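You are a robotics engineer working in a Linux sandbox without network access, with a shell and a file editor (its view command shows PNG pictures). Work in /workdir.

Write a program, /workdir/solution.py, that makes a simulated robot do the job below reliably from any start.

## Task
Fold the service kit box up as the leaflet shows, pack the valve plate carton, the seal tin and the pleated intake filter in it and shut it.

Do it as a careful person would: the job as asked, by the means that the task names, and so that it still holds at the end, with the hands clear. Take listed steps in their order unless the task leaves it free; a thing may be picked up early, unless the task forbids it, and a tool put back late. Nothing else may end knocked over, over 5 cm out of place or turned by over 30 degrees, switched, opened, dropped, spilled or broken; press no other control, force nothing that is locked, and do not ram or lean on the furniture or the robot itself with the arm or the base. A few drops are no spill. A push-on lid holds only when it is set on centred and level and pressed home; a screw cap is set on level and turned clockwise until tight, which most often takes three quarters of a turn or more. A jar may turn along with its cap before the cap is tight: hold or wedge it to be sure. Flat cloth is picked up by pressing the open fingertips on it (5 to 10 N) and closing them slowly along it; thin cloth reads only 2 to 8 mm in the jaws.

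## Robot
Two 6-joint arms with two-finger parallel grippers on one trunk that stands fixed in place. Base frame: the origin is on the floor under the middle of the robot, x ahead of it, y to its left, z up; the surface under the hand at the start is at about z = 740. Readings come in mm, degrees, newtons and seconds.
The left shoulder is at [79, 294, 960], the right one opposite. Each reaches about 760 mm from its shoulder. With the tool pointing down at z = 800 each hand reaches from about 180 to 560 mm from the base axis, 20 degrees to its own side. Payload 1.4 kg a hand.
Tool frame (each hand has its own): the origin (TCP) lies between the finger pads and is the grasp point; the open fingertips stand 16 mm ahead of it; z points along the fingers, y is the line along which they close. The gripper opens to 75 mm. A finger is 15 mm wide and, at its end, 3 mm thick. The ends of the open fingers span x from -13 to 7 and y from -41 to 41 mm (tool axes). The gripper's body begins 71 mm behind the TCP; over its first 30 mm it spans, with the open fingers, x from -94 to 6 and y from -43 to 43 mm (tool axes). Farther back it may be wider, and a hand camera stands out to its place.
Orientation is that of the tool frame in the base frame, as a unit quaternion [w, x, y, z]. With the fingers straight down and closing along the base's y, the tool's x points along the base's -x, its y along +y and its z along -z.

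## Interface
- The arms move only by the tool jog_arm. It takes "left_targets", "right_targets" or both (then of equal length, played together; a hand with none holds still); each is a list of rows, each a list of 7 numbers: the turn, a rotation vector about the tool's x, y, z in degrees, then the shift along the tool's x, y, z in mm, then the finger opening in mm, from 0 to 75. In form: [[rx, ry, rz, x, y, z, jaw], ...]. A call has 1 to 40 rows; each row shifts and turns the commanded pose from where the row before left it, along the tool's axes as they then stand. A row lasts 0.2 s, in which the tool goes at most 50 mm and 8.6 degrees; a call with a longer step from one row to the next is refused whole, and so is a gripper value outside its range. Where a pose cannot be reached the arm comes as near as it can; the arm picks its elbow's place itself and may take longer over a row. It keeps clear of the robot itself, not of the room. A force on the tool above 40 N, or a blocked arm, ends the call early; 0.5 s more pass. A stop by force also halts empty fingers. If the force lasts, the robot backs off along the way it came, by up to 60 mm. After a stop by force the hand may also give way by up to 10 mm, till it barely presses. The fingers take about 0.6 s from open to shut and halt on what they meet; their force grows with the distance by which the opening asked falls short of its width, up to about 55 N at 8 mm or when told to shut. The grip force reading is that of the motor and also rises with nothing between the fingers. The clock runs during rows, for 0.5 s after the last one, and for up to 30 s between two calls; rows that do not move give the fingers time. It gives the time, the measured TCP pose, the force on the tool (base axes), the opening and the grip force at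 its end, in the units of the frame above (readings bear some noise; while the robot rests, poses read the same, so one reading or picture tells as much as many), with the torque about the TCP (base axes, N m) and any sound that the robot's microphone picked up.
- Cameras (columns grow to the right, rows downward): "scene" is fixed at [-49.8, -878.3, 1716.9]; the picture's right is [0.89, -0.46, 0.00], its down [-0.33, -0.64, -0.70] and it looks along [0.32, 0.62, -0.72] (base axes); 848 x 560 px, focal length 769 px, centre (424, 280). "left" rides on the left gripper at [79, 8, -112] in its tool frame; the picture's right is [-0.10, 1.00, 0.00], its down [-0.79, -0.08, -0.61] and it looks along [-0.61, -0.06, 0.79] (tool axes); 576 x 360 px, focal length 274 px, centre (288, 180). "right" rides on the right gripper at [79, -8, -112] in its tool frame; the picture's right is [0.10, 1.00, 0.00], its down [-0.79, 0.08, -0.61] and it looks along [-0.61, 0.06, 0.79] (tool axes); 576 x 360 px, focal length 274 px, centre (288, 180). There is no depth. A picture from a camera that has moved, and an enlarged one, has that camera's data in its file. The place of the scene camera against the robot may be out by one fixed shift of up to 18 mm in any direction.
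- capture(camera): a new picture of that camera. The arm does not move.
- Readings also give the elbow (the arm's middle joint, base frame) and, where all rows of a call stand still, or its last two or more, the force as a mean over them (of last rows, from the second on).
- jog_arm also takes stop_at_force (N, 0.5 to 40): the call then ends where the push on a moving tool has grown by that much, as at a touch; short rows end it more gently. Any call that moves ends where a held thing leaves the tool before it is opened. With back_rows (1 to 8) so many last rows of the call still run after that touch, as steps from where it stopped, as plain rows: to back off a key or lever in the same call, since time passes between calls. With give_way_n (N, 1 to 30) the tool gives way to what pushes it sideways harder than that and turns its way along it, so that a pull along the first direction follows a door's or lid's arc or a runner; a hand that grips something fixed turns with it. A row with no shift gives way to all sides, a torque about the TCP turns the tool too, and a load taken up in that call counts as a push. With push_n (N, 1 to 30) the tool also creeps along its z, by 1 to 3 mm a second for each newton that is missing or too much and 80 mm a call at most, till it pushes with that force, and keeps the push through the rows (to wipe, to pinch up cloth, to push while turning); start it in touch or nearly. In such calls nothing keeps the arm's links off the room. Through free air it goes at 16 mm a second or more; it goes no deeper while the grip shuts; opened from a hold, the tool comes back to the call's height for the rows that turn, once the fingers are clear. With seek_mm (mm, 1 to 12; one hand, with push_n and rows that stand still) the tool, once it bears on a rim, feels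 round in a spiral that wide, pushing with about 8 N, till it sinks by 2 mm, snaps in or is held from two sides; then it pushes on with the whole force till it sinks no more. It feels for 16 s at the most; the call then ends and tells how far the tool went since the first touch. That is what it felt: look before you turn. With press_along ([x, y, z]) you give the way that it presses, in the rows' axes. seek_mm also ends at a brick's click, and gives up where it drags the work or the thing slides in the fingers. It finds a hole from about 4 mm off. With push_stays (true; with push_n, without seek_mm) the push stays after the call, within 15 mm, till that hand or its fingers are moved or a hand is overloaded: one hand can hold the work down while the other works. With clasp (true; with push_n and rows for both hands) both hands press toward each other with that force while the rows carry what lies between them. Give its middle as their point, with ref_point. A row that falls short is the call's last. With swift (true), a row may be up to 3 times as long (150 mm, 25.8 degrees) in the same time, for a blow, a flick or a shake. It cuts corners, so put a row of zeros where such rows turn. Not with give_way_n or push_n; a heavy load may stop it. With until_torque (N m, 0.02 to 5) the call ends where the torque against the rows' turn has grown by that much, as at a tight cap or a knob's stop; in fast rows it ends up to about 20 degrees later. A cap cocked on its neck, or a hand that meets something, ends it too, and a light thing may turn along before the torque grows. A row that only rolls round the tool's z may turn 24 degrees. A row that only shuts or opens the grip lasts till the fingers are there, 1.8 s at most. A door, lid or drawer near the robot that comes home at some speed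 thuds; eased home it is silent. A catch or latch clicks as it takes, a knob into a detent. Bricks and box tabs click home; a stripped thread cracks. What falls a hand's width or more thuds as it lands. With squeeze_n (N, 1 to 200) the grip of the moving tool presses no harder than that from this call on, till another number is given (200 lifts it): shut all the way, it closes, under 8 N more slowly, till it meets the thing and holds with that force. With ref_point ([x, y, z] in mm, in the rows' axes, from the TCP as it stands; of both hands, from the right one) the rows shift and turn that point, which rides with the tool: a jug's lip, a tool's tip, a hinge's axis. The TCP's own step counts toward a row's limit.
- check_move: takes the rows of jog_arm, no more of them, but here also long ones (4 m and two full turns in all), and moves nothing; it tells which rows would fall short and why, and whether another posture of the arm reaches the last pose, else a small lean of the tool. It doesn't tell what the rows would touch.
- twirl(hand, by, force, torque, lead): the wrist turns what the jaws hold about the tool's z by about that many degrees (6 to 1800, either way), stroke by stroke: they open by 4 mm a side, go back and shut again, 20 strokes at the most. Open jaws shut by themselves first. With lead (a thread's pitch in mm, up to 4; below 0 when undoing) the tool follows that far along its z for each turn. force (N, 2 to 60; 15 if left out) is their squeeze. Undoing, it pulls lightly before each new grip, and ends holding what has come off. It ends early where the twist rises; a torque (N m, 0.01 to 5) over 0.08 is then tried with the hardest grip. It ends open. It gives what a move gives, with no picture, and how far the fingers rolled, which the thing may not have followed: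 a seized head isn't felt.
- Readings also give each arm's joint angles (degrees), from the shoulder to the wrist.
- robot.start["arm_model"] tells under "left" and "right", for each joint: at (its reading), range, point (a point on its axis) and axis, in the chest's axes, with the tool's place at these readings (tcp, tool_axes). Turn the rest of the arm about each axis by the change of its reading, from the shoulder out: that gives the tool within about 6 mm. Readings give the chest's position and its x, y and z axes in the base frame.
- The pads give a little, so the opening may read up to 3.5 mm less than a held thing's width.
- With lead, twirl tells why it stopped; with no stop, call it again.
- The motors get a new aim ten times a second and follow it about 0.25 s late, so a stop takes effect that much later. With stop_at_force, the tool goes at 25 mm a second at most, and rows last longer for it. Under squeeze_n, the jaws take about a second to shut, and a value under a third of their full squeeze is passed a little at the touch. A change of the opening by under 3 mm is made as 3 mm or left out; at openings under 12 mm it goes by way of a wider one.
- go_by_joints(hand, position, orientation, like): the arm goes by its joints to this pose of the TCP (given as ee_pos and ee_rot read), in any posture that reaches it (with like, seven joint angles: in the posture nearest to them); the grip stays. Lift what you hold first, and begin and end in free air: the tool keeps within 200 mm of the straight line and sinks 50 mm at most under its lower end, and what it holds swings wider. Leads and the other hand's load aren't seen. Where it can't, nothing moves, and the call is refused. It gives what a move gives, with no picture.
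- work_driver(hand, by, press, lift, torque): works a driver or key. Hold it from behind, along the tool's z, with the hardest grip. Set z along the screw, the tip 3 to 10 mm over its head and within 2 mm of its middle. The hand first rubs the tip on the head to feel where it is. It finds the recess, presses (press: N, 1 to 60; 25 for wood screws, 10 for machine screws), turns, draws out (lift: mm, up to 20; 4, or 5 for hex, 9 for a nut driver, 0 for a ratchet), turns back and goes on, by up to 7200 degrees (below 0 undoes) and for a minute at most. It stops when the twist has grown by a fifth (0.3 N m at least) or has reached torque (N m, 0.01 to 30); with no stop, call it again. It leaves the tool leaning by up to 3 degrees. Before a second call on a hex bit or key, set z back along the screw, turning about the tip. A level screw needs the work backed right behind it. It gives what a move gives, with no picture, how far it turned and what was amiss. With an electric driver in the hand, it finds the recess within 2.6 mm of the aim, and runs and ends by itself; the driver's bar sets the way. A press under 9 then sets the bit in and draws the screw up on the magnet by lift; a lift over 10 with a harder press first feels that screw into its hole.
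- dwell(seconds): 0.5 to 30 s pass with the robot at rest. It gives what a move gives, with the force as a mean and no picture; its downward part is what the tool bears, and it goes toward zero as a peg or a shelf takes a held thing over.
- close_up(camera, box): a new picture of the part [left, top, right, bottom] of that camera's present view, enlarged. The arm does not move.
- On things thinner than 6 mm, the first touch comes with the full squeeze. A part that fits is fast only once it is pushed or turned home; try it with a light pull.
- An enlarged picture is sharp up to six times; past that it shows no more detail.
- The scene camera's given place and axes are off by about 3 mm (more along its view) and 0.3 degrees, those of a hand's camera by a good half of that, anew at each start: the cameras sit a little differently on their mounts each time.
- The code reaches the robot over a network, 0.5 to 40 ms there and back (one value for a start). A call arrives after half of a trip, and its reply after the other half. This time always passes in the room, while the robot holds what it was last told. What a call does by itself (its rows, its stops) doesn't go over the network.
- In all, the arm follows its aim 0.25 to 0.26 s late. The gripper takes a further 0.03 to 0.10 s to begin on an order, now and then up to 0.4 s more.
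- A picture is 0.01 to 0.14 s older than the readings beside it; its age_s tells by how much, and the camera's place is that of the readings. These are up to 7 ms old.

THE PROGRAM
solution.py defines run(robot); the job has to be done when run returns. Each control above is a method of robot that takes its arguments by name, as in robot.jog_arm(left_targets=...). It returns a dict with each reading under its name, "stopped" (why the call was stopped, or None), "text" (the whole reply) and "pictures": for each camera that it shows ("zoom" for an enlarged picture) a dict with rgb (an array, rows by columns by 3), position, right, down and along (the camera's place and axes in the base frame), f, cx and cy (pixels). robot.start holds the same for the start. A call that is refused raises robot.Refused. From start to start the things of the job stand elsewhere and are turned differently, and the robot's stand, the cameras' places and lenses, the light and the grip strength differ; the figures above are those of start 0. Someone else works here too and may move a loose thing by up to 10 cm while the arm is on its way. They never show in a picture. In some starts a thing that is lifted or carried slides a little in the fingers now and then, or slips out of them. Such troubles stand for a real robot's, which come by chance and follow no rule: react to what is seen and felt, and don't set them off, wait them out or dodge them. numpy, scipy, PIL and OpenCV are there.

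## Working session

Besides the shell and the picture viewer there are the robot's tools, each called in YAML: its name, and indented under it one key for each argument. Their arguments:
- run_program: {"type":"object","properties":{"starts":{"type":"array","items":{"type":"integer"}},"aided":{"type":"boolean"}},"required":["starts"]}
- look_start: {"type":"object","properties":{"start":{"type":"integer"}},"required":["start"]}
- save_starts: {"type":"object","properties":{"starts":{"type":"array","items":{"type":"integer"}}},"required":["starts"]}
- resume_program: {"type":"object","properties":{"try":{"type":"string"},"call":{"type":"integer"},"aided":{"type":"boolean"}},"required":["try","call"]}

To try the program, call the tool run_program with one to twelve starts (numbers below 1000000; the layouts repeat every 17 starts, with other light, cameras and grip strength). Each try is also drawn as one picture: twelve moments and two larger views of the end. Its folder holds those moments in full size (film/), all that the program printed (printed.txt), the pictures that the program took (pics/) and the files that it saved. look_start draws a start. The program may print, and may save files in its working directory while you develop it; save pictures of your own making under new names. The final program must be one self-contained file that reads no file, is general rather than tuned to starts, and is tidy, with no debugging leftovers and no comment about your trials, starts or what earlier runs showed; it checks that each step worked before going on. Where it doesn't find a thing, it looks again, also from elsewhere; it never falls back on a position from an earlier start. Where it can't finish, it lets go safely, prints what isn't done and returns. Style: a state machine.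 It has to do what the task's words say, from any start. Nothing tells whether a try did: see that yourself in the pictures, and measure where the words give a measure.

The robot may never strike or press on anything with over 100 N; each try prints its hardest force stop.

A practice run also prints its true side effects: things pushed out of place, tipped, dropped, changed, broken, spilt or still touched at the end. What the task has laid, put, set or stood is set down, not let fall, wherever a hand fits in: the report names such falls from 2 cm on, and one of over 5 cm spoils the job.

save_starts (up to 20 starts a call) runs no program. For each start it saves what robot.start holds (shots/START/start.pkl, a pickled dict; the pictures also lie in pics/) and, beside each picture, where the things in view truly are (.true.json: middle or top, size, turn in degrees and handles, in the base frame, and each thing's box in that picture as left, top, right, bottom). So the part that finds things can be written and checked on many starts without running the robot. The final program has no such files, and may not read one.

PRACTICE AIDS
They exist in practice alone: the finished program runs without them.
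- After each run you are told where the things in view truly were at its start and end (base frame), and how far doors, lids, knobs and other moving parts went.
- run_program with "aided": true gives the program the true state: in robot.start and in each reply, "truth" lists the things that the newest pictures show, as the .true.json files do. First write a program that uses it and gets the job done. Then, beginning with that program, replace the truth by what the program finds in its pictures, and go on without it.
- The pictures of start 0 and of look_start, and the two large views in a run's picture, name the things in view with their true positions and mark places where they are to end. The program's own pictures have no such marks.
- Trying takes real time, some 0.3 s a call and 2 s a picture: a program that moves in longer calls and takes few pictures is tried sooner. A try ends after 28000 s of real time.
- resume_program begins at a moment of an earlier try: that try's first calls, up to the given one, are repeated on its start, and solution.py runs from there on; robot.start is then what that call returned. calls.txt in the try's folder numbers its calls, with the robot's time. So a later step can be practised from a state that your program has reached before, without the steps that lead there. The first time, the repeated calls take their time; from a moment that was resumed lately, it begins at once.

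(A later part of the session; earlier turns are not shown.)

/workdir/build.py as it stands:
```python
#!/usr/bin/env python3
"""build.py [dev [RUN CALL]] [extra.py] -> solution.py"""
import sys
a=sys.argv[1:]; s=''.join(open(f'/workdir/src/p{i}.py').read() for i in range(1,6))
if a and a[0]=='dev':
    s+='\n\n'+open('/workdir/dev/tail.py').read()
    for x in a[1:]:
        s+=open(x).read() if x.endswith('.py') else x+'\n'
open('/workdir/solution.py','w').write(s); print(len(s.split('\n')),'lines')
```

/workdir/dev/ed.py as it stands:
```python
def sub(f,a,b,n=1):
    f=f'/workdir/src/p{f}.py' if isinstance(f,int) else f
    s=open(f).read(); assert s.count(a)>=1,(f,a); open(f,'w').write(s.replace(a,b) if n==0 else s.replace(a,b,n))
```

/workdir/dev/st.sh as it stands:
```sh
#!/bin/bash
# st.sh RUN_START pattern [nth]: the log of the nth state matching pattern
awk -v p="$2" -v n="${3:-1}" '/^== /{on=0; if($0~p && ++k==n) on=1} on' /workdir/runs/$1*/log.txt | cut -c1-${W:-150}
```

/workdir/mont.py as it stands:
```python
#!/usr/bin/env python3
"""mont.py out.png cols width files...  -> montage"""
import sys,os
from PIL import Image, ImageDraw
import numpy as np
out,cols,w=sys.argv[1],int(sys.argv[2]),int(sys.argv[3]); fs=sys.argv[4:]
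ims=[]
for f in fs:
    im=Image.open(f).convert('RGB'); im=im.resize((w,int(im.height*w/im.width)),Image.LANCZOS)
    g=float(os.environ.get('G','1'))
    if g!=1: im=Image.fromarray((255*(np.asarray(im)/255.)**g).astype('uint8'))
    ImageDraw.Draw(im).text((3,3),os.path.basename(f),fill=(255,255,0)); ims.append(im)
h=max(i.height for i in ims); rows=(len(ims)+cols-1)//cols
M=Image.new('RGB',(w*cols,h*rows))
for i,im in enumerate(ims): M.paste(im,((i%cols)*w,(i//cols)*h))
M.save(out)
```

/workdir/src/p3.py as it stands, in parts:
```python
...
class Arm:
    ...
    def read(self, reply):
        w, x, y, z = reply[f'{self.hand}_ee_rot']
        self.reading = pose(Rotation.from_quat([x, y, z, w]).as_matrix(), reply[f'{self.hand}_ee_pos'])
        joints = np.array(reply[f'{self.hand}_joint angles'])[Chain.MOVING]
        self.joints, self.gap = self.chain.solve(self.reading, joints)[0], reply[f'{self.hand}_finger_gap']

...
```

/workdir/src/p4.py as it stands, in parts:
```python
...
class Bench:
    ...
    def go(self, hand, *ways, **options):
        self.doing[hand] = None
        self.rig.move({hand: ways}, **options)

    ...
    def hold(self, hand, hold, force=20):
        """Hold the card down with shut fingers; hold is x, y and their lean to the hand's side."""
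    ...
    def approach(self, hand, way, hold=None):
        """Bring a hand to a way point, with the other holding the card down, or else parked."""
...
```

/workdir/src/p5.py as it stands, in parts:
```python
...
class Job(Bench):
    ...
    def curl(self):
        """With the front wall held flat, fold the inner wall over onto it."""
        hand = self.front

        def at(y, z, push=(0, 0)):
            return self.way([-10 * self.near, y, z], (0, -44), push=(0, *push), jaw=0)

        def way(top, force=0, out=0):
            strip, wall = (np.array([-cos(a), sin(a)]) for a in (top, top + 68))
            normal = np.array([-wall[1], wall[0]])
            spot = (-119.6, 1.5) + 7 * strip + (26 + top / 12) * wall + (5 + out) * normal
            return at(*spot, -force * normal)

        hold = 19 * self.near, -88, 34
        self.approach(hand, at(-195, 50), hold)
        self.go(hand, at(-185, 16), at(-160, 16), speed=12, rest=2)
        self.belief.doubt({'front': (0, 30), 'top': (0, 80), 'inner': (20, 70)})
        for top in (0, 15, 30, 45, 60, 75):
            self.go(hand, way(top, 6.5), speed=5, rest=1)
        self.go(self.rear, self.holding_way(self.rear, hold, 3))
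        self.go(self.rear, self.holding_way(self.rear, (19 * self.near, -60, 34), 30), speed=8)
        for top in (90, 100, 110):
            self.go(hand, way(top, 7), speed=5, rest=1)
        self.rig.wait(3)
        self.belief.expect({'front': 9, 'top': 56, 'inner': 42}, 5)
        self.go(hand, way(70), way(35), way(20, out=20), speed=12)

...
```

```bash
cd /workdir && ls runs/087_start11/pics/*.png | tail -6; cat dev/lt.py; python mont.py /tmp/m.png 2 1150 $(ls runs/087_start11/pics/*_right.png | tail -4)
```

```text
runs/087_start11/pics/269_left.png
runs/087_start11/pics/285_left.png
runs/087_start11/pics/293_right.png
runs/087_start11/pics/295_right.png
runs/087_start11/pics/297_right.png
runs/087_start11/pics/299_right.png
# offline test of failed looks: lt.py RUN_START [offset] [calls]
import sys,pickle,glob,time,json,os,re
exec(''.join(open(f'/workdir/src/p{i}.py').read() for i in (1,2,3)))
from PIL import Image
d='/workdir/runs/'+sys.argv[1]; off=int(sys.argv[2]) if len(sys.argv)>2 else 0
L=pickle.load(open(d+'/looks.pkl','rb')); S=pickle.loads(next(iter(pickle.load(open(d+'/snaps.pkl','rb')).values())))
fails={(int(m[1]),{'l':'left','r':'right'}[m[2]]) for m in re.finditer(r'look (\d+) (\w) FAILED (?!0/0)',open(d+'/log.txt').read())}
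if len(sys.argv)>3: fails={k for k in L if str(k[0]) in sys.argv[3].split(',')}
def load(n,h):
    A=L[n,h]['arm']; pos=(A['reading']@A['mount'])[:3,3]; c=[]
    for f in sorted(glob.glob(f'{d}/pics/*_{h}.json')):
        if 'true' in f: continue
        j=json.load(open(f)); k=int(os.path.basename(f).split('_')[0])
        if norm(np.array(j['position'])-pos)<0.35 and k>=n*0.9: c.append((k,f,j))
    if not c: return
    k,f,j=min(c,key=lambda x:abs(x[0]-n*1.15)); j['rgb']=np.array(Image.open(f[:-4]+'png').convert('RGB')); return j
for n,h in sorted(fails)[:14]:
    data=load(n,h)
    if data is None: continue
    e=copy.deepcopy(L[n,h]); a=Arm.__new__(Arm); vars(a).update(e['arm']); a.chain=Chain.__new__(Chain); vars(a.chain).update(S['chains'][h])
    b=Belief({h:a}); vars(b).update(e['belief']); p=Picture(h,data); t0=time.time(); ok=b.update(p); r,w=p.agreement(*b.view(p,b.state))
    print(n,h[0],ok,f'{r.sum()}/{w.sum()}',*[f'{k}={v:.0f}({e["true"][k]:.0f})' for k,v in b.angles.items() if abs(v-e['true'].get(k,v))>6],f'{time.time()-t0:.1f}s')
```

View /tmp/m.png

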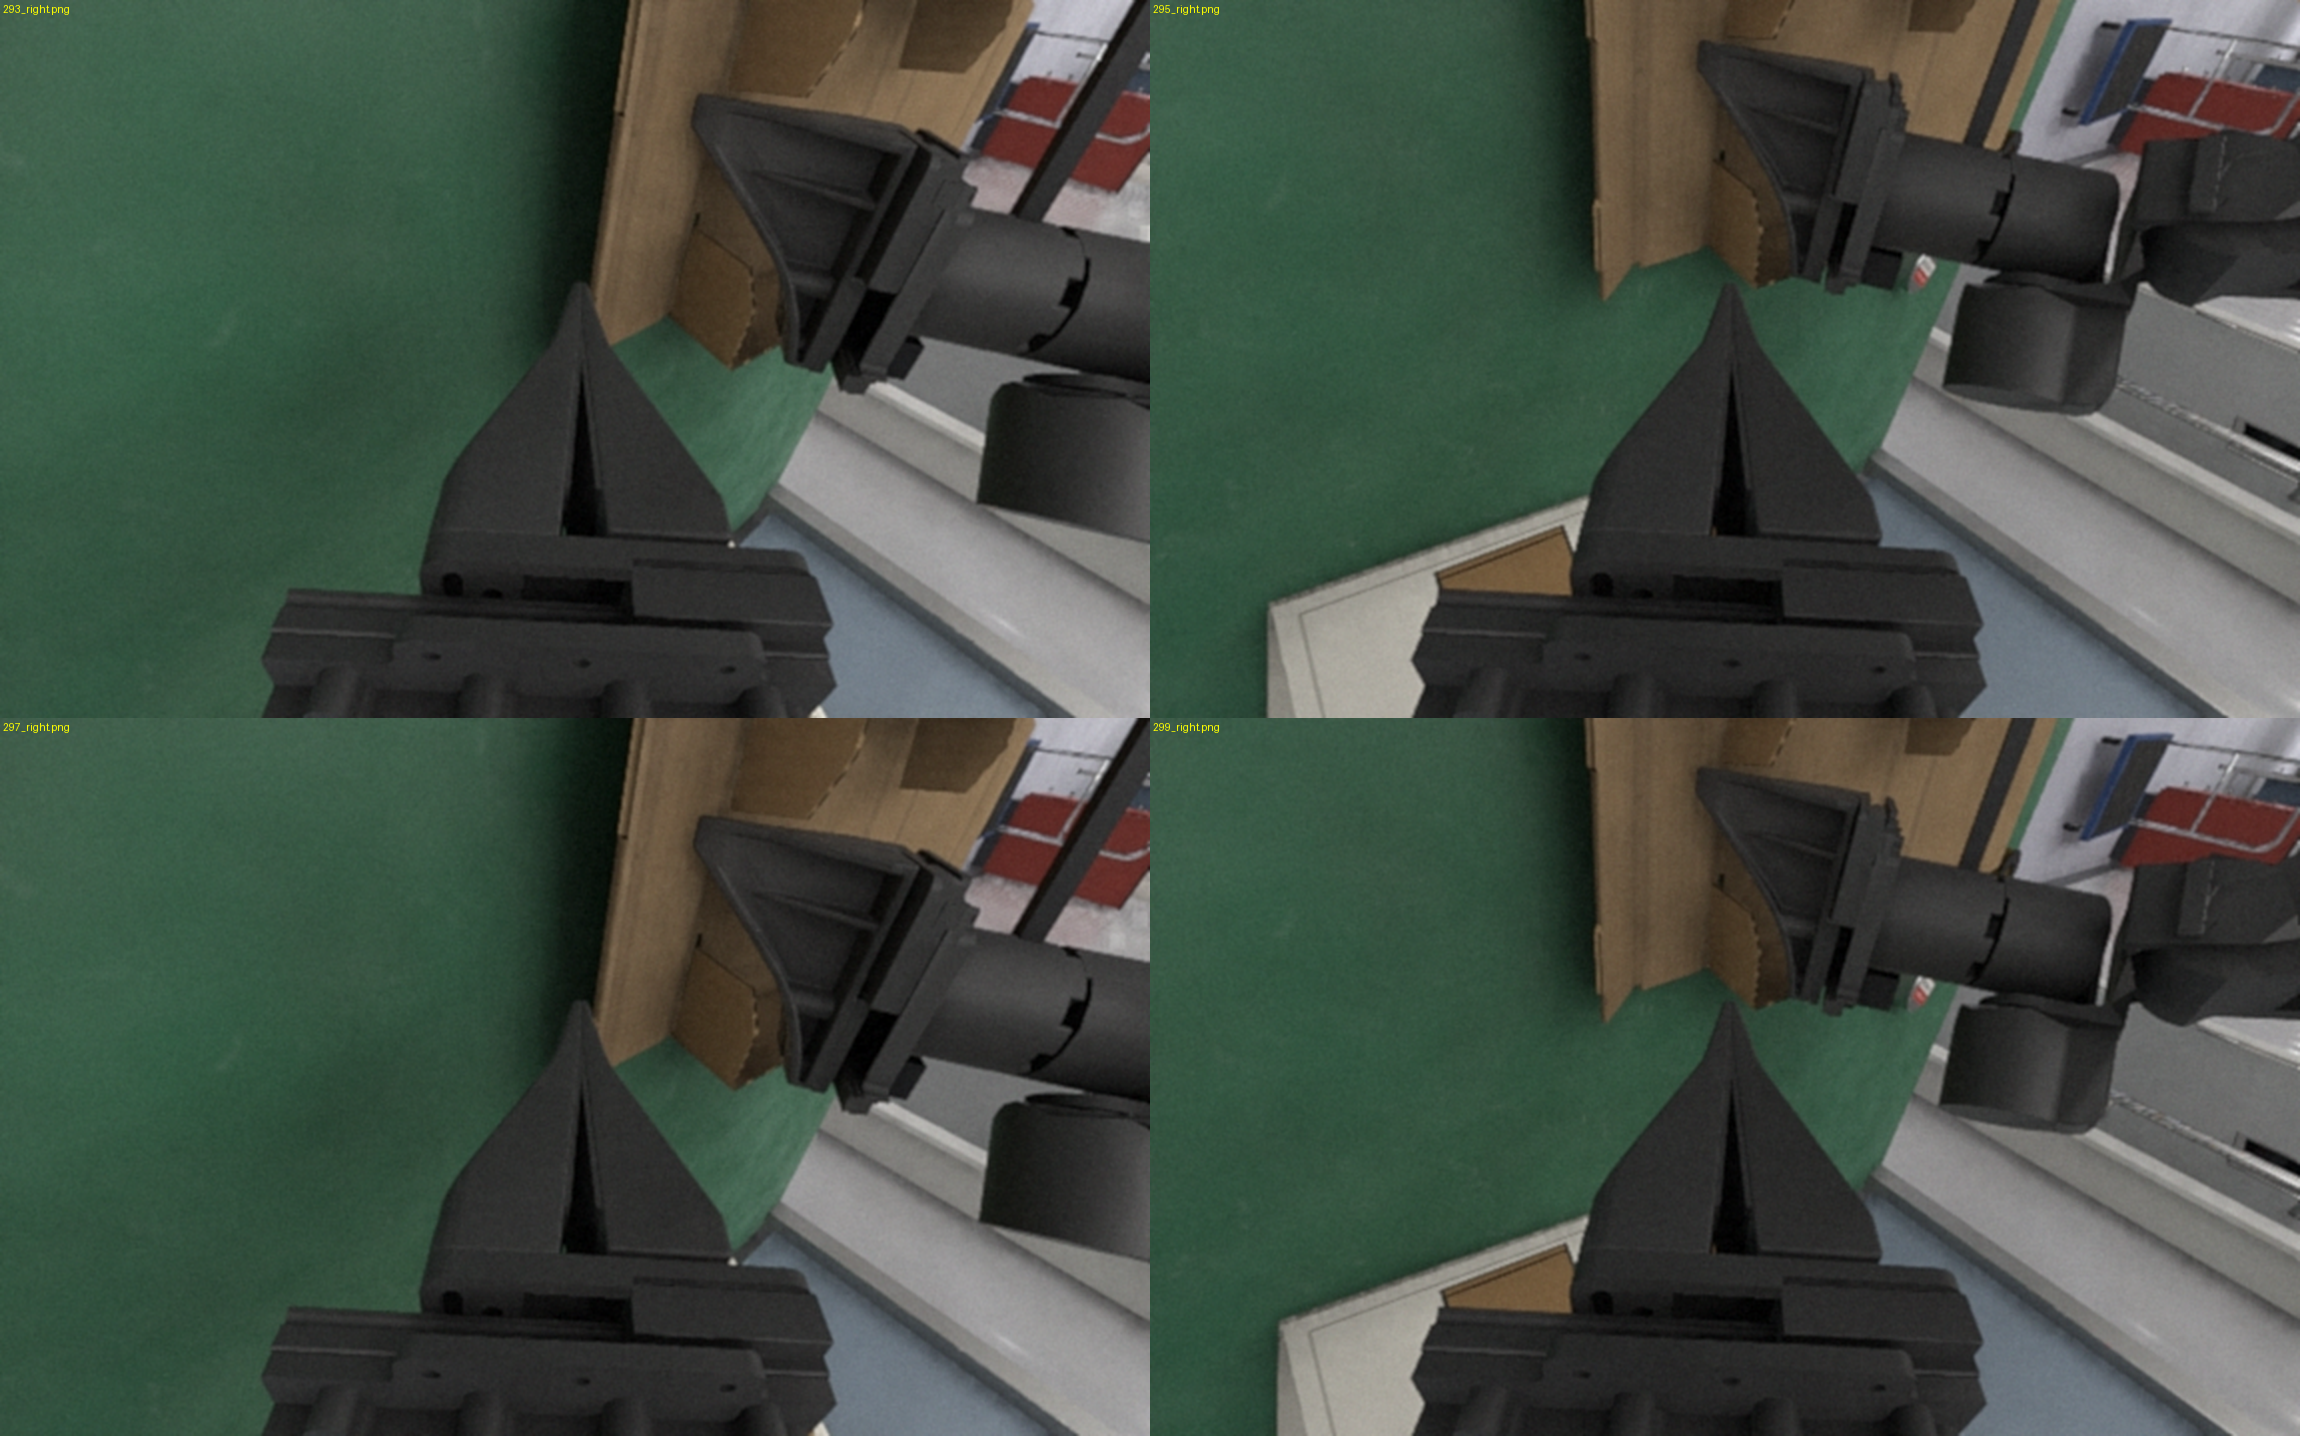

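```bash
cd /workdir && cat > /tmp/e2.py <<'EOF'
exec(open('dev/ed.py').read())
sub(5,'''        self.approach(hand, at(-195, 50), hold)
        self.go(hand, at(-185, 16), at(-160, 16), speed=12, rest=2)
''','''        self.approach(hand, at(-195, 50))
        self.go(hand, at(-185, 16), at(-164, 16), speed=12, rest=2)
        self.hold(self.rear, hold)
''')
EOF
python /tmp/e2.py; python build.py dev "RESUME='083'" "STOP=lambda j,name: Dev.states>5" "Job.recover=lambda s: (out('TROUBLE',Dev.n,sys.exc_info()[1]), setattr(Dev,'states',9))"
```

```text
1806 lines
```

resume_program:
  try: "083_start11"
  call: 219
  aided: true

```text
start 11: the program ran to its end; ended at 514 s after 76 calls; force stops 0; side effects: none; picture: runs/088_start11/film.png
truly, at the start (base frame, mm): service kit box middle [397.0, -147.0, 741.0], turned -31.0 degrees; valve plate carton middle [313.0, -492.0, 749.0], turned -112.0 degrees; service kit box inside top [398.0, -145.0, 743.0], turned -31.0 degrees; seal tin middle [488.0, 253.0, 750.0], turned -161.0 degrees; pleated intake filter middle [261.0, 148.0, 751.0], turned -36.0 degrees; service kit box front wall middle [348.0, -229.0, 741.0], turned to -0.0 degrees (shut 90.0, open 0.0); service kit box wall top middle [334.0, -253.0, 741.0], turned to -0.0 degrees (shut 90.0, open 0.0); service kit box inner wall middle [321.0, -276.0, 741.0], turned to 0.0 degrees (shut 90.0, open 0.0); service kit box left lid wing middle [408.0, 67.0, 741.0], turned to 0.0 degrees (shut 90.0, open 0.0); service kit box left back ear middle [351.0, -8.0, 741.0], turned to 0.0 degrees (shut 90.0, open 0.0); service kit box right front ear middle [442.0, -287.0, 741.0], turned to -0.0 degrees (shut 90.0, open 0.0); service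 kit box left front ear middle [253.0, -174.0, 741.0], turned to -0.0 degrees (shut 90.0, open 0.0); service kit box right side middle [492.0, -203.0, 741.0], turned to 0.0 degrees (shut 90.0, open 0.0); service kit box left side middle [302.0, -90.0, 741.0], turned to 0.0 degrees (shut 90.0, open 0.0); service kit box lid middle [493.0, 13.0, 741.0], turned to 0.0 degrees (shut 90.0, open 0.0); service kit box back wall middle [446.0, -64.0, 741.0], turned to -0.0 degrees (shut 90.0, open 0.0)
truly, at the end (base frame, mm): service kit box middle [386.0, 31.0, 741.0], turned 7.0 degrees; valve plate carton middle [313.0, -492.0, 749.0], turned -112.0 degrees; service kit box inside top [386.0, 32.0, 743.0], turned 7.0 degrees; seal tin middle [557.0, 281.0, 750.0], turned -121.0 degrees; pleated intake filter middle [442.0, 382.0, 751.0], turned -36.0 degrees; service kit box lid flap middle [355.0, 301.0, 741.0], turned to 0.0 degrees (shut 90.0, open 0.0); service kit box left lid wing middle [265.0, 207.0, 742.0], turned to 0.2 degrees (shut 90.0, open 0.0); service kit box lid middle [365.0, 216.0, 742.0], turned to -0.1 degrees (shut 90.0, open 0.0); service kit box right lid wing middle [464.0, 230.0, 742.0], turned to 0.2 degrees (shut 90.0, open 0.0); service kit box back wall middle [375.0, 126.0, 742.0], turned to 0.1 degrees (shut 90.0, open 0.0); service kit box left back ear middle [317.0, 92.0, 768.0], turned to 89.2 degrees (shut 90.0, open 0.0); service kit box right back ear middle [440.0, 106.0, 768.0], turned to 89.5 degrees (shut 90.0, open 0.0); service kit box wall top middle [398.0, -71.0, 783.0], turned to 27.0 degrees (shut 90.0, open 0.0); service kit box left front ear middle [335.0, -47.0, 768.0], turned to 83.0 degrees (shut 90.0, open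 0.0); service kit box inner wall middle [395.0, -48.0, 791.0], turned to 87.7 degrees (shut 90.0, open 0.0); service kit box front wall middle [396.0, -55.0, 761.0], turned to 51.8 degrees (shut 90.0, open 0.0)
truly, parts that move: service kit box front wall turns from 90 (shut) to 0 (open) degrees: -0 at the start, -0 to 92.1 on the way, 51.8 at the end; service kit box wall top turns from 90 (shut) to 0 (open) degrees: -0 at the start, -0 to 57.9 on the way, 27 at the end; service kit box inner wall turns from 90 (shut) to 0 (open) degrees: 0 at the start, 0 to 155 on the way, 87.7 at the end; service kit box left lid wing turns from 90 (shut) to 0 (open) degrees: 0 at the start, 0 to 0.2 on the way, 0.2 at the end; service kit box left back ear turns from 90 (shut) to 0 (open) degrees: 0 at the start, 0 to 89.5 on the way, 89.2 at the end; service kit box right front ear turns from 90 (shut) to 0 (open) degrees: -0 at the start, -0 to 105.1 on the way, 89.6 at the end; service kit box left front ear turns from 90 (shut) to 0 (open) degrees: -0 at the start, -0 to 102.8 on the way, 83 at the end; service kit box right side turns from 90 (shut) to 0 (open) degrees: 0 at the start, 0 to 88 on the way, 87.7 at the end
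roll failed: the tabs are not in their slots
end: calls 295 clock 513.8 states 10
```

```bash
cd /workdir && cut -c1-170 runs/088_start11/log.txt | sed -n '/curl$/,$p'
```

```text
== 233 t=417 curl
 234 park:975 l[-79,355,171] e[-1,0,1] g75 | front=13 box=380,30,742,3
 235 curl:1524 r[9,-195,51] e[-1,0,1] g0 |
  look 236 r 186/0 box6,-1,-0 front=13(13) inner=33(35)
 237 curl:1525 r[13,-167,20] e[3,-3,4] g0 |
 238 hold:1014 l[-25,-87,74] e[-6,1,-1] g0 |
  look 239 l 61/0 box6,-1,-0
 240 hold:1015 l[-24,-90,23] e[-5,-2,-1] g0 |
 244 hold:1017 l[-18,-91,5] e[1,-3,2] f[0,-1,-6] g0 | front=5 box=379,30,748,3
 245 hold:1018 l[-18,-89,2] e[1,-1,-1] f[0,-5,-20] g0 |
 246 curl:1529 r[8,-135,28] e[-2,6,4] f[0,6,2] g0 | top=9 inner=60
 247 curl:1529 r[8,-129,30] e[-2,5,-0] f[0,6,1] g0 | top=12 inner=70
 248 curl:1529 r[8,-124,30] e[-2,3,-4] f[0,6,-1] g0 | inner=82
 249 curl:1529 r[5,-113,30] e[-5,4,-5] f[0,6,-3] g0 | inner=103
 250 curl:1529 r[4,-109,28] e[-6,-1,-7] f[0,5,-4] g0 | inner=114
 251 curl:1529 r[4,-104,23] e[-6,-5,-8] f[0,4,-5] g0 | inner=128
 252 curl:1530 l[-17,-92,6] e[2,-4,3] g0 |
 253 curl:1531 l[-17,-64,31] e[2,-4,1] g0 | top=9 inner=134 box=379,30,743,3
 254 curl:1533 r[6,-96,16] e[-4,-5,-9] f[0,3,-6] g0 | inner=149 box=377,33,746,5
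 255 curl:1533 r[6,-94,12] e[-4,-8,-8] f[0,1,-7] g0 | inner=155 fe+=82 fe-=82
 256 curl:1533 r[6,-93,10] e[-4,-11,-5] f[0,0,-7] g0 | top=18
 257 curl:1534 wait | top=21 fe+=79 fe-=79
 258 curl:1536 r[13,-152,30] e[3,0,-0] g0 | front=10 top=8 inner=91 side+=76 side-=77 box=377,34,742,5
== 258 t=458 roll
 259 park:975 l[-77,354,175] e[2,-1,5] g75 |
 260 roll:1559 r[-12,-168,69] e[-4,4,-2] g75 |
 261 hold:1014 l[-26,13,74] e[-1,-1,-1] g0 |
  look 262 l 117/6 box4,0,-0 front=2(10) top=58(8) inner=45(91) side-=83(77)
 263 hold:1015 l[-26,13,25] e[-1,-1,1] g0 |
 267 hold:1017 l[-25,13,3] e[0,-1,0] f[0,-1,-6] g0 |
 268 hold:1018 l[-26,13,2] e[-1,-1,-1] f[0,-3,-20] g0 |
 269 roll:1559 r[-8,-173,72] e[2,3,1] g75 |
  look 270 r 215/1 box4,-1,-0 front=3(10) top=59(8) inner=45(91) side-=83(77)
 271 roll:1561 r[-6,-138,7] e[2,0,3] g75 |
 273 roll:1564 r[-6,-117,8] e[2,-1,4] f[0,0,2] g75 | front=12
 274 roll:1566 r[-6,-114,15] e[2,1,4] f[0,1,4] g75 | front=21
 275 roll:1566 r[-6,-109,24] e[2,0,2] f[0,2,3] g75 | front=30
 276 roll:1566 r[-6,-104,30] e[2,-2,1] f[0,3,3] g75 | front=39
 277 roll:1566 r[-6,-96,35] e[2,-3,1] f[0,4,2] g75 | front=49
 278 roll:1566 r[-6,-85,37] e[2,-2,-0] f[0,4,1] g75 | front=63 fe-=81
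 279 roll:1567 r[-7,-80,40] e[1,-1,2] f[0,4,0] g75 | front=72 inner=87 fe+=85 fe-=84
 280 roll:1568 r[-7,-31,74] e[1,5,6] f[0,3,-1] g52 | front=83 top=6 inner=82 fe+=89 fe-=88
 281 roll:1569 r[-6,-31,59] e[2,4,3] f[0,1,-4] g47 | inner=87 side+=78 fe+=96 fe-=94
 282 roll:1571 r[-7,-28,51] e[1,7,10] f[0,0,-6] g43 | front=92 inner=91 side+=82 side-=81 fe+=105 fe-=103
 283 roll:1571 r[-7,-29,50] e[1,6,9] f[0,0,-9] g43 |
 284 roll:1571 r[-7,-29,48] e[1,6,7] f[0,0,-12] g43 | top=8
 285 roll:1571 r[-7,-29,47] e[1,6,6] f[0,0,-15] g43 | inner=94
 286 roll:1571 r[-7,-30,45] e[1,5,4] f[0,0,-18] g43 | side+=84 side-=83
 287 roll:1574 r[-11,-40,11] e[-3,4,-19] f[0,0,-8] g34 | front=90 top=12 inner=128 side+=86 side-=86 fe+=90 fe-=90
 288 roll:1575 r[-10,-58,3] e[-2,3,-4] f[0,0,-9] g29 | top=21
 289 roll:1577 r[-10,-58,5] e[-2,5,-2] g28 |
 290 roll:1578 grip r[-9,-59,4] e[-1,4,-3] g26 | top=24
 291 roll:1579 grip r[-9,-61,4] e[-1,2,-3] g22 | top=31
 292 roll:1580 r[-9,-65,5] e[-1,4,-3] g13 | top=49 inner=124
TROUBLE 292 the tabs are not in their slots
== 292 t=504 roll
 293 park:975 l[-62,353,171] e[1,-1,1] g75 | top=58 inner=121
 294 withdraw:1174 r[-8,-67,7] e[0,2,-1] g22 | top=42 box=379,28,742,5
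 295 park:975 r[-121,-402,172] e[2,2,2] g75 | front=52 top=27 inner=88 fe-=83 box=386,31,741,7
END 295 513.8 {'front': 52, 'top': 27, 'inner': 88, 'back': 0, 'lid': 0, 'flap': 0, 'side+': 88, 'side-': 88, 'fe+': 90, 'fe-': 83, 'be+': 90, 'be-': 89, 'wing+': 0, 'win
```

```bash
cd /workdir; W=150 dev/st.sh 086_start11 roll | grep -v "look\|hold:\|park"; for s in $(ls -d runs/077_start* | sed 's/runs\///'); do echo "-- $s"; W=150 dev/st.sh $s "roll" | grep -v "look\|hold:\|park" | tail -n +3 | head -24; done 2>/dev/null | head -120
```

```text
== 255 t=452 roll
 256 roll:1525 r[-8,-105,114] e[0,0,2] g75 |
 258 roll:1528 r[-6,-115,71] e[2,1,1] g55 |
 262 roll:1531 r[-5,-70,74] e[3,2,1] f[0,2,-0] g55 | front=56 top=74
 263 roll:1532 r[-7,-48,74] e[1,-2,-1] f[0,1,-2] g55 | front=65 top=81 inner=4 fe+=86 fe-=85
 264 roll:1533 r[-7,-36,64] e[1,1,-0] f[0,1,-4] g50 | front=77 inner=5 fe+=103 fe-=102
 265 roll:1534 r[-7,-29,57] e[1,4,3] f[0,0,-5] g50 | front=85 side+=84 side-=84 fe+=115 fe-=113
 266 roll:1536 r[-7,-34,48] e[1,1,7] f[0,0,-6] g42 | top=94 side+=92 side-=91 fe+=109 fe-=106
 267 roll:1536 r[-8,-35,48] e[0,0,7] f[0,0,-9] g42 | inner=8
 268 roll:1536 r[-8,-35,47] e[0,0,6] f[0,0,-12] g42 |
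 269 roll:1536 r[-8,-35,46] e[0,0,5] f[0,0,-15] g42 |
 270 roll:1536 r[-8,-35,46] e[0,0,5] f[0,0,-18] g42 | top=91 inner=11
 271 roll:1539 r[-8,-38,46] e[0,6,16] f[0,0,-8] g40 | top=89 inner=14
 272 roll:1540 r[-8,-54,43] e[0,7,36] f[0,0,-9] g40 | inner=17 fe+=107
TROUBLE 272 the inner wall does not go down
-- 077_start10
-- 077_start11
 236 roll:1487 r[-10,-142,66] e[-2,0,-4] g75 |
 238 roll:1490 r[-9,-138,4] e[-1,-2,-0] g75 |
 242 roll:1493 r[-7,-110,24] e[2,-1,2] f[0,3,2] g75 | front=29
 243 roll:1496 r[-7,-106,30] e[1,-7,-0] f[0,4,2] g75 | front=37
 244 roll:1496 r[-7,-89,38] e[1,-1,3] f[0,5,1] g75 | front=61
 245 roll:1496 r[-7,-76,42] e[1,6,5] f[0,6,-0] g75 | front=81 top=56 side+=74 side-=75 fe+=92 fe-=91
 246 roll:1497 r[-7,-74,42] e[1,5,4] f[0,7,-2] g75 | front=84 fe+=96 fe-=95
 247 roll:1497 r[-7,-72,42] e[1,7,4] f[0,7,-3] g75 | front=87 top=53 fe+=100 fe-=99
 248 roll:1497 r[-7,-72,42] e[1,7,4] f[0,8,-5] g75 |
 249 roll:1498 r[-8,-42,44] e[0,1,19] f[0,0,-5] g51 | front=74 top=71 inner=46 side+=90 side-=90 fe+=89 fe-=89
 250 roll:1501 r[-8,-62,42] e[0,-1,35] f[0,0,-7] g45 | top=15 inner=106
 251 roll:1502 r[-7,-63,43] e[1,0,36] g45 lag[0,3,3,-6,0,-0] |
 252 roll:1503 grip r[-7,-63,43] e[1,0,36] g45 lag[0,3,3,-6,0,-0] |
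 253 roll:1504 grip r[-7,-63,43] e[1,0,36] g45 lag[0,3,3,-6,0,-0] |
 254 roll:1505 r[-6,-64,43] e[2,5,35] g45 lag[0,2,2,-5,1,-1] |
 255 roll:1507 grip r[-7,-63,45] e[1,6,37] g45 lag[-1,3,2,-5,1,-1] |
  TEXT 256 stopped in row 4 (left hand): the force on the tool passed its limit at 40 N 
 256 roll:1508 r[-5,-64,71] e[0,0,0] g35 | front=46 top=31 inner=62 side+=77 side-=77 fe+=79 fe-=79
TROUBLE 256 stopped in row 4 (left hand): the force on the tool passed its limit at 40 N (the readings are from after the stop); the commanded pose is
  TEXT 257 left hand out of reach, : row 9 (row 9: the arm would meet the other arm; short by 29.0 mm and 0.0 degrees)
 260 withdraw:1143 r[-13,-69,58] e[-8,-5,-13] g47 |
 262 survey:1014 l[-101,221,259] e[3,8,9] g75 r[-148,-244,244] e[-3,1,-6] g75 |
 265 survey:1014 l[2,209,252] e[1,5,2] g75 r[-40,-257,241] e[0,-2,-9] g75 |
-- 077_start13
 255 roll:1487 r[-10,-141,69] e[-2,1,-1] g75 |
 257 roll:1490 r[-10,-137,3] e[-2,-1,-1] g75 |
 261 roll:1493 r[-7,-107,24] e[1,2,2] f[0,3,2] g75 | front=32
 262 roll:1496 r[-7,-103,29] e[1,-5,-1] f[0,3,2] g75 | front=39
 263 roll:1496 r[-8,-91,37] e[0,-3,2] f[0,4,1] g75 | front=58
 264 roll:1496 r[-7,-78,42] e[1,4,5] f[0,6,0] g75 | front=78 top=57 side+=72 side-=74 fe+=89 fe-=88
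 265 roll:1497 r[-8,-74,42] e[0,5,4] f[0,6,-1] g75 | front=83 top=55 fe+=96 fe-=94
 266 roll:1497 r[-8,-73,42] e[0,6,4] f[0,7,-3] g75 | front=85 fe+=99 fe-=97
 267 roll:1497 r[-8,-72,42] e[0,7,4] f[0,8,-5] g75 | fe+=101 fe-=99
 268 roll:1498 r[-9,-40,45] e[-1,3,20] f[0,0,-5] g52 | front=76 top=88 inner=21 side+=91 side-=91
 269 roll:1501 r[-9,-62,42] e[-1,-1,35] f[0,0,-7] g46 | front=74 top=18 inner=103 side+=88 side-=88 fe+=88 fe-=88
 270 roll:1502 r[-8,-63,43] e[0,0,36] g45 lag[0,3,3,-6,0,-0] |
 271 roll:1503 grip r[-8,-63,43] e[0,0,36] g46 lag[0,4,3,-6,0,-0] |
 272 roll:1504 grip r[-8,-63,43] e[0,0,36] g45 lag[0,4,2,-6,0,-0] |
 273 roll:1505 r[-7,-64,43] e[1,5,35] g45 lag[0,2,2,-6,1,-0] |
 274 roll:1507 grip r[-7,-64,43] e[1,5,35] g45 lag[0,2,2,-6,1,-0] |
 275 roll:1508 r[-7,-63,57] e[1,6,-33] g45 lag[-1,-5,-2,6,1,-0] | front=71 top=13 back=4 box=380,8,747,1
TROUBLE 275 the tabs are not in their slots
 277 withdraw:1143 r[-9,-68,91] e[-1,1,1] g57 | front=46 top=28 inner=62 back=0 side+=74 side-=76 fe+=79 fe-=80 box=378,10,741,1
 279 survey:1014 l[-116,218,253] e[2,1,3] g75 r[-132,-241,249] e[0,1,-1] g74 |
 282 survey:1014 l[-14,214,250] e[-1,0,-0] g75 r[-28,-244,247] e[-1,2,-3] g74 |
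 285 survey:1014 l[-72,143,253] e[3,0,3] g75 r[-84,-176,252] e[0,0,2] g74 |
 288 survey:1014 l[-37,312,250] e[1,-1,0] g75 r[-61,-347,250] e[-2,0,-0] g74 |
 291 survey:1014 l[33,391,250] e[0,-1,0] g75 r[8,-427,250] e[1,1,0] g74 |
-- 077_start5
 204 roll:1487 l[10,-140,69] e[1,2,-1] g75 |
 206 roll:1490 l[7,-137,4] e[-1,-1,-0] g75 |
 207 roll:1493 l[7,-108,22] e[-1,1,0] f[0,3,2] g75 | front=32
 208 roll:1496 l[7,-103,28] e[-1,-5,-2] f[0,3,2] g75 | front=41
 209 roll:1496 l[8,-89,37] e[0,-1,2] f[0,4,2] g75 | front=61
 210 roll:1496 l[8,-79,41] e[0,3,4] f[0,5,2] g75 | front=77 top=58 side+=74 fe+=87 fe-=89
 211 roll:1497 l[8,-76,42] e[0,3,4] f[0,5,1] g75 | front=82 top=56 fe+=92 fe-=94
 212 roll:1497 l[8,-75,42] e[0,4,4] f[0,6,-1] g75 | front=83 fe+=95 fe-=97
 213 roll:1497 l[8,-74,42] e[0,5,4] f[0,7,-2] g75 |
 214 roll:1498 l[6,-37,52] e[-2,6,27] f[0,0,-5] g33 | front=91 top=80 inner=10 side+=88 side-=88 fe+=115 fe-=115
 215 roll:1501 l[6,-57,50] e[-2,4,43] f[0,0,-7] g28 | top=84 fe+=111 fe-=112
 216 roll:1502 l[5,-57,50] e[-3,6,43] g27 lag[0,4,3,-6,2,-1] |
 217 roll:1503 grip l[5,-67,51] e[-3,-4,44] g0 lag[0,5,2,-7,1,0] | top=90 inner=3 fe+=92 fe-=94
 218 roll:1504 grip l[5,-67,51] e[-3,-4,44] g0 lag[0,5,2,-7,1,0] |
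 219 roll:1505 l[5,-68,52] e[-3,1,44] g0 lag[0,4,2,-6,1,-0] |
 220 roll:1507 grip l[2,-63,39] e[-6,6,31] g36 | top=99 inner=19 side+=91 side-=91
 221 roll:1508 l[5,-70,87] e[-3,-1,-3] g36 | front=52 top=63 inner=7 side+=77 side-=74 fe+=80 fe-=80
TROUBLE 221 the tabs are not in their slots
 222 withdraw:1143 l[7,-72,88] e[-1,-3,-2] g48 |
 225 survey:1014 l[136,-253,252] e[2,0,2] g75 r[135,207,252] e[1,0,2] g75 |
 228 survey:1014 l[31,-253,249] e[1,0,-1] g75 r[28,205,247] e[-1,-1,-3] g75 |
-- 077_start6
 208 roll:1487 l[10,-141,70] e[3,1,-0] g75 |
 210 roll:1490 l[8,-137,4] e[0,-1,-0] g75 |
 211 roll:1493 l[5,-107,24] e[-3,2,2] f[0,3,2] g75 | front=30
 212 roll:1496 l[5,-103,30] e[-3,-5,-0] f[0,3,2] g75 | front=38
 213 roll:1496 l[6,-90,36] e[-2,-2,1] f[1,4,1] g75 | front=55
 214 roll:1496 l[7,-81,38] e[-1,1,1] f[1,5,1] g75 | front=70 side+=76 side-=74 fe+=84 fe-=83
 215 roll:1497 l[7,-75,39] e[-1,4,1] f[1,6,0] g75 | front=79 top=58 fe+=88 fe-=90
 216 roll:1498 l[8,-39,41] e[0,4,16] f[0,0,-5] g44 | front=82 top=7 inner=111 side+=86 side-=92 fe-=104
  TEXT 217 stopped in row 6 (left hand): the force on the tool passed its limit at 40 N 
 217 roll:1501 l[8,-60,29] e[0,0,0] g24 | front=89 top=50 inner=102 side-=86 fe-=90
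TROUBLE 217 stopped in row 6 (left hand): the force on the tool passed its limit at 40 N (the readings are from after the stop); the commanded pose is
 218 withdraw:1143 l[8,-57,28] e[0,3,-0] g36 | inner=89
 221 survey:1014 l[137,-246,253] e[1,-1,3] g74 r[107,223,269] e[-9,10,19] g75 lag[10,1,1,0,10,8] |
 224 survey:1014 l[33,-251,247] e[2,0,-3] g74 r[3,219,266] e[-7,10,16] g75 lag[7,2,2,-1,10,3] |
-- 077_start7
 216 roll:1487 l[9,-141,68] e[1,1,-2] g75 |
 218 roll:1490 l[7,-138,4] e[-1,-2,0] g75 |
 220 roll:1493 l[6,-106,22] e[-2,3,0] f[0,3,2] g75 | front=31
 221 roll:1496 l[7,-102,29] e[-1,-4,-1] f[0,3,2] g75 | front=40
 222 roll:1496 l[7,-90,37] e[-1,-2,2] f[0,3,3] g75 | front=57
 223 roll:1496 l[8,-81,40] e[0,1,3] f[0,4,2] g75 | front=71 side+=75 fe+=84 fe-=83
 224 roll:1497 l[8,-76,41] e[0,3,3] f[0,5,1] g75 | front=78 top=58 side-=73 fe+=89 fe-=90
 225 roll:1497 l[8,-75,41] e[0,4,3] f[0,5,1] g75 |
 226 roll:1497 l[8,-75,41] e[0,4,3] f[0,6,-0] g75 | front=80 fe+=91 fe-=93
 227 roll:1498 l[8,-39,45] e[0,4,20] f[0,0,-5] g52 | front=76 top=87 inner=23 side+=92 side-=92 fe+=105 fe-=109
 228 roll:1501 l[8,-62,42] e[0,-1,35] f[0,0,-7] g45 | front=73 top=16 inner=106 side+=90 side-=90 fe+=88 fe-=88
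 229 roll:1502 l[7,-63,42] e[-1,0,35] g45 lag[0,3,3,-6,1,-0] |
 230 roll:1503 grip l[7,-63,43] e[-1,0,36] g45 lag[0,4,2,-6,1,-0] |
 231 roll:1504 grip l[7,-63,43] e[-1,0,36] g45 lag[0,4,2,-6,1,-0] |
 232 roll:1505 l[6,-64,43] e[-2,5,35] g45 lag[0,3,2,-5,1,-1] |
 233 roll:1507 grip l[6,-64,43] e[-2,5,35] g45 lag[0,3,2,-5,1,-1] |
 234 roll:1508 l[6,-63,57] e[-2,6,-33] g45 lag[0,-5,-2,6,1,-1] | front=71 top=12 back=5 box=376,-17,747,176
TROUBLE 234 the tabs are not in their slots
 235 withdraw:1143 l[8,-64,45] e[0,5,-45] g57 lag[-1,-6,-4,8,1,-1] | front=65 top=32 inner=63 back=0 side+=77 side-=75 fe+=82 fe-=82 box=376,-16,741,1
 238 survey:1014 l[147,-237,252] e[1,1,2] g75 r[113,222,249] e[-1,1,-1] g75 |
 241 survey:1014 l[40,-244,248] e[-1,1,-2] g75 r[10,215,247] e[1,1,-3] g75 |
 244 survey:1014 l[102,-183,248] e[3,-1,-2] g75 r[75,138,249] e[-2,1,-1] g75 |
 247 survey:1014 l[83,-346,250] e[2,0,-0] g75 r[29,311,250] e[1,0,-0] g75 |
 250 survey:1014 l[20,-429,250] e[0,1,-0] g75 r[-44,387,248] e[0,0,-2] g75 |
```

```bash
cd /workdir && sed -n '/def roll/,/def seat/p' bak/src_077/p5.py; sed -n 1,107p src/p1.py
```

```text
    def roll(self):
        """Raise the front wall with one finger, turn the inner wall down with the other, pinch."""
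        hand, x = self.front, 8 * self.near

        def outer(y, z, push=(0, 0), lean=30):
            return self.way([x, y, z], (0, -lean), push=(0, *push), jaw=75, finger=(0, -1))

        def inner(tip, other, push):
            run, rise = np.subtract(tip, other)
            return self.way([x, *tip], (0, -slope(rise, run)), push=(0, *push),
                            jaw=math.hypot(run, rise), finger=(0, 1))

        def middle(y, z, jaw, push=0):
            return self.way([x, y, z], push=(0, 0, -push), jaw=jaw)

        self.approach(hand, outer(-142, 70), (25 * self.near, 14, 24))
        if self.belief.angles['top'] <= 35:
            return
        self.go(hand, outer(-136, 4), speed=15, rest=2)
        self.rig.settle(hand)
        self.belief.doubt({'front': (0, 90), 'top': (30, 90), 'inner': (0, 90)})
        self.go(hand, outer(-123, 4), outer(-121, 5, (2, 1)), outer(-117, 12, (3, 2)),
                outer(-109, 22, (3, 2)), speed=5)
        for y, z, lean in ((-98, 30, 32), (-88, 35, 36), (-82, 37, 42)):
            self.rig.track(hand, outer(y, z, lean=lean))
        self.rig.track(hand, outer(-79, 38, lean=45), tries=3)
        self.go(hand, inner((-35, 80), (-81, 38), (5, 0)), inner((-35, 64), (-81, 38), (3, -2)),
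                inner((-33, 50), (-79, 36), (2, -6)), inner((-35, 36), (-78, 31), (1, -7)),
                inner((-43, 25), (-76, 25), (0, -5)), speed=5)
        self.go(hand, middle(-61, 23, 27, 4), middle(-61, 7, 27, 7), speed=4, rest=1)
        self.go(hand, middle(-63, 7, 27))
        self.rig.grip(hand, 0, 30)
        self.rig.grip(hand, 0)
        self.go(hand, middle(-69, 8, 0), rest=2)
        gap = self.arms[hand].gap
        self.rig.grip(hand, 36)
        self.go(hand, middle(-69, 90, 36))
        require(5 < gap < 12, 'the tabs are not in their slots')
        walls = 'front', 'top', 'inner', 'side+', 'side-', 'front ear+', 'front ear-'
        self.belief.expect(dict.fromkeys(walls, 90), 2, sure=True)
        self.seated = False

    def seat(self):
"""Fold the service kit box, pack the carton, the tin and the filter in it and shut it.

Lengths are in mm, angles in degrees and forces in N. The box's frame lies on the table under the
middle of its bottom, with +y toward the lid and -y toward the front wall.
"""
import collections
import contextlib
import copy
import itertools
import math
import re

import cv2
import numpy as np
from scipy.spatial.transform import Rotation

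HANDS = ('left', 'right')
TABLE = 740.0
TIP = np.array([0, 0, 16.0])  # the fingertips' middle in the tool frame


class Trouble(Exception):
    """A step did not go as planned."""


def require(ok, why):
    if not ok:
        raise Trouble(why)


# ---------------------------------------------------------------- geometry

def sin(angle):
    return math.sin(math.radians(angle))


def cos(angle):
    return math.cos(math.radians(angle))


def slope(rise, run):
    return math.degrees(math.atan2(rise, run))


def wrap(angle):
    return (angle + 180) % 360 - 180


def norm(v):
    return float(np.linalg.norm(v))


def unit(v):
    return np.asarray(v, float) / norm(v)


def turn(rotvec):
    return Rotation.from_rotvec(np.radians(rotvec)).as_matrix()


def turn_between(a, b):
    """The rotation vector from pose a to pose b, in a's axes."""
    return np.degrees(Rotation.from_matrix(a[:3, :3].T @ b[:3, :3]).as_rotvec())


def pose(rotation, position):
    result = np.eye(4)
    result[:3, :3], result[:3, 3] = rotation, position
    return result


def pose_from_axes(axes, position):
    return pose(Rotation.from_matrix(np.column_stack(axes)).as_matrix(), position)


def on_table(x, y, yaw):
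    return pose(turn([0, 0, yaw]), [x, y, TABLE])


def about(point, rotvec):
    rotation = turn(rotvec)
    return pose(rotation, point - rotation @ np.asarray(point, float))


def inverse(frame):
    return pose(frame[:3, :3].T, -frame[:3, :3].T @ frame[:3, 3])


def apply(frame, points):
    return np.asarray(points, float) @ frame[:3, :3].T + frame[:3, 3]


def shifted(frame, shift):
    return pose(frame[:3, :3], frame[:3, 3] + shift)


def blend(a, b, t):
    return pose(a[:3, :3] @ turn(t * turn_between(a, b)), a[:3, 3] + t * (b[:3, 3] - a[:3, 3]))


def at_height(outline, z):
    return np.c_[outline, np.full(len(outline), z)]


class Chain:
    """One arm's kinematics, by its six moving joints."""
```

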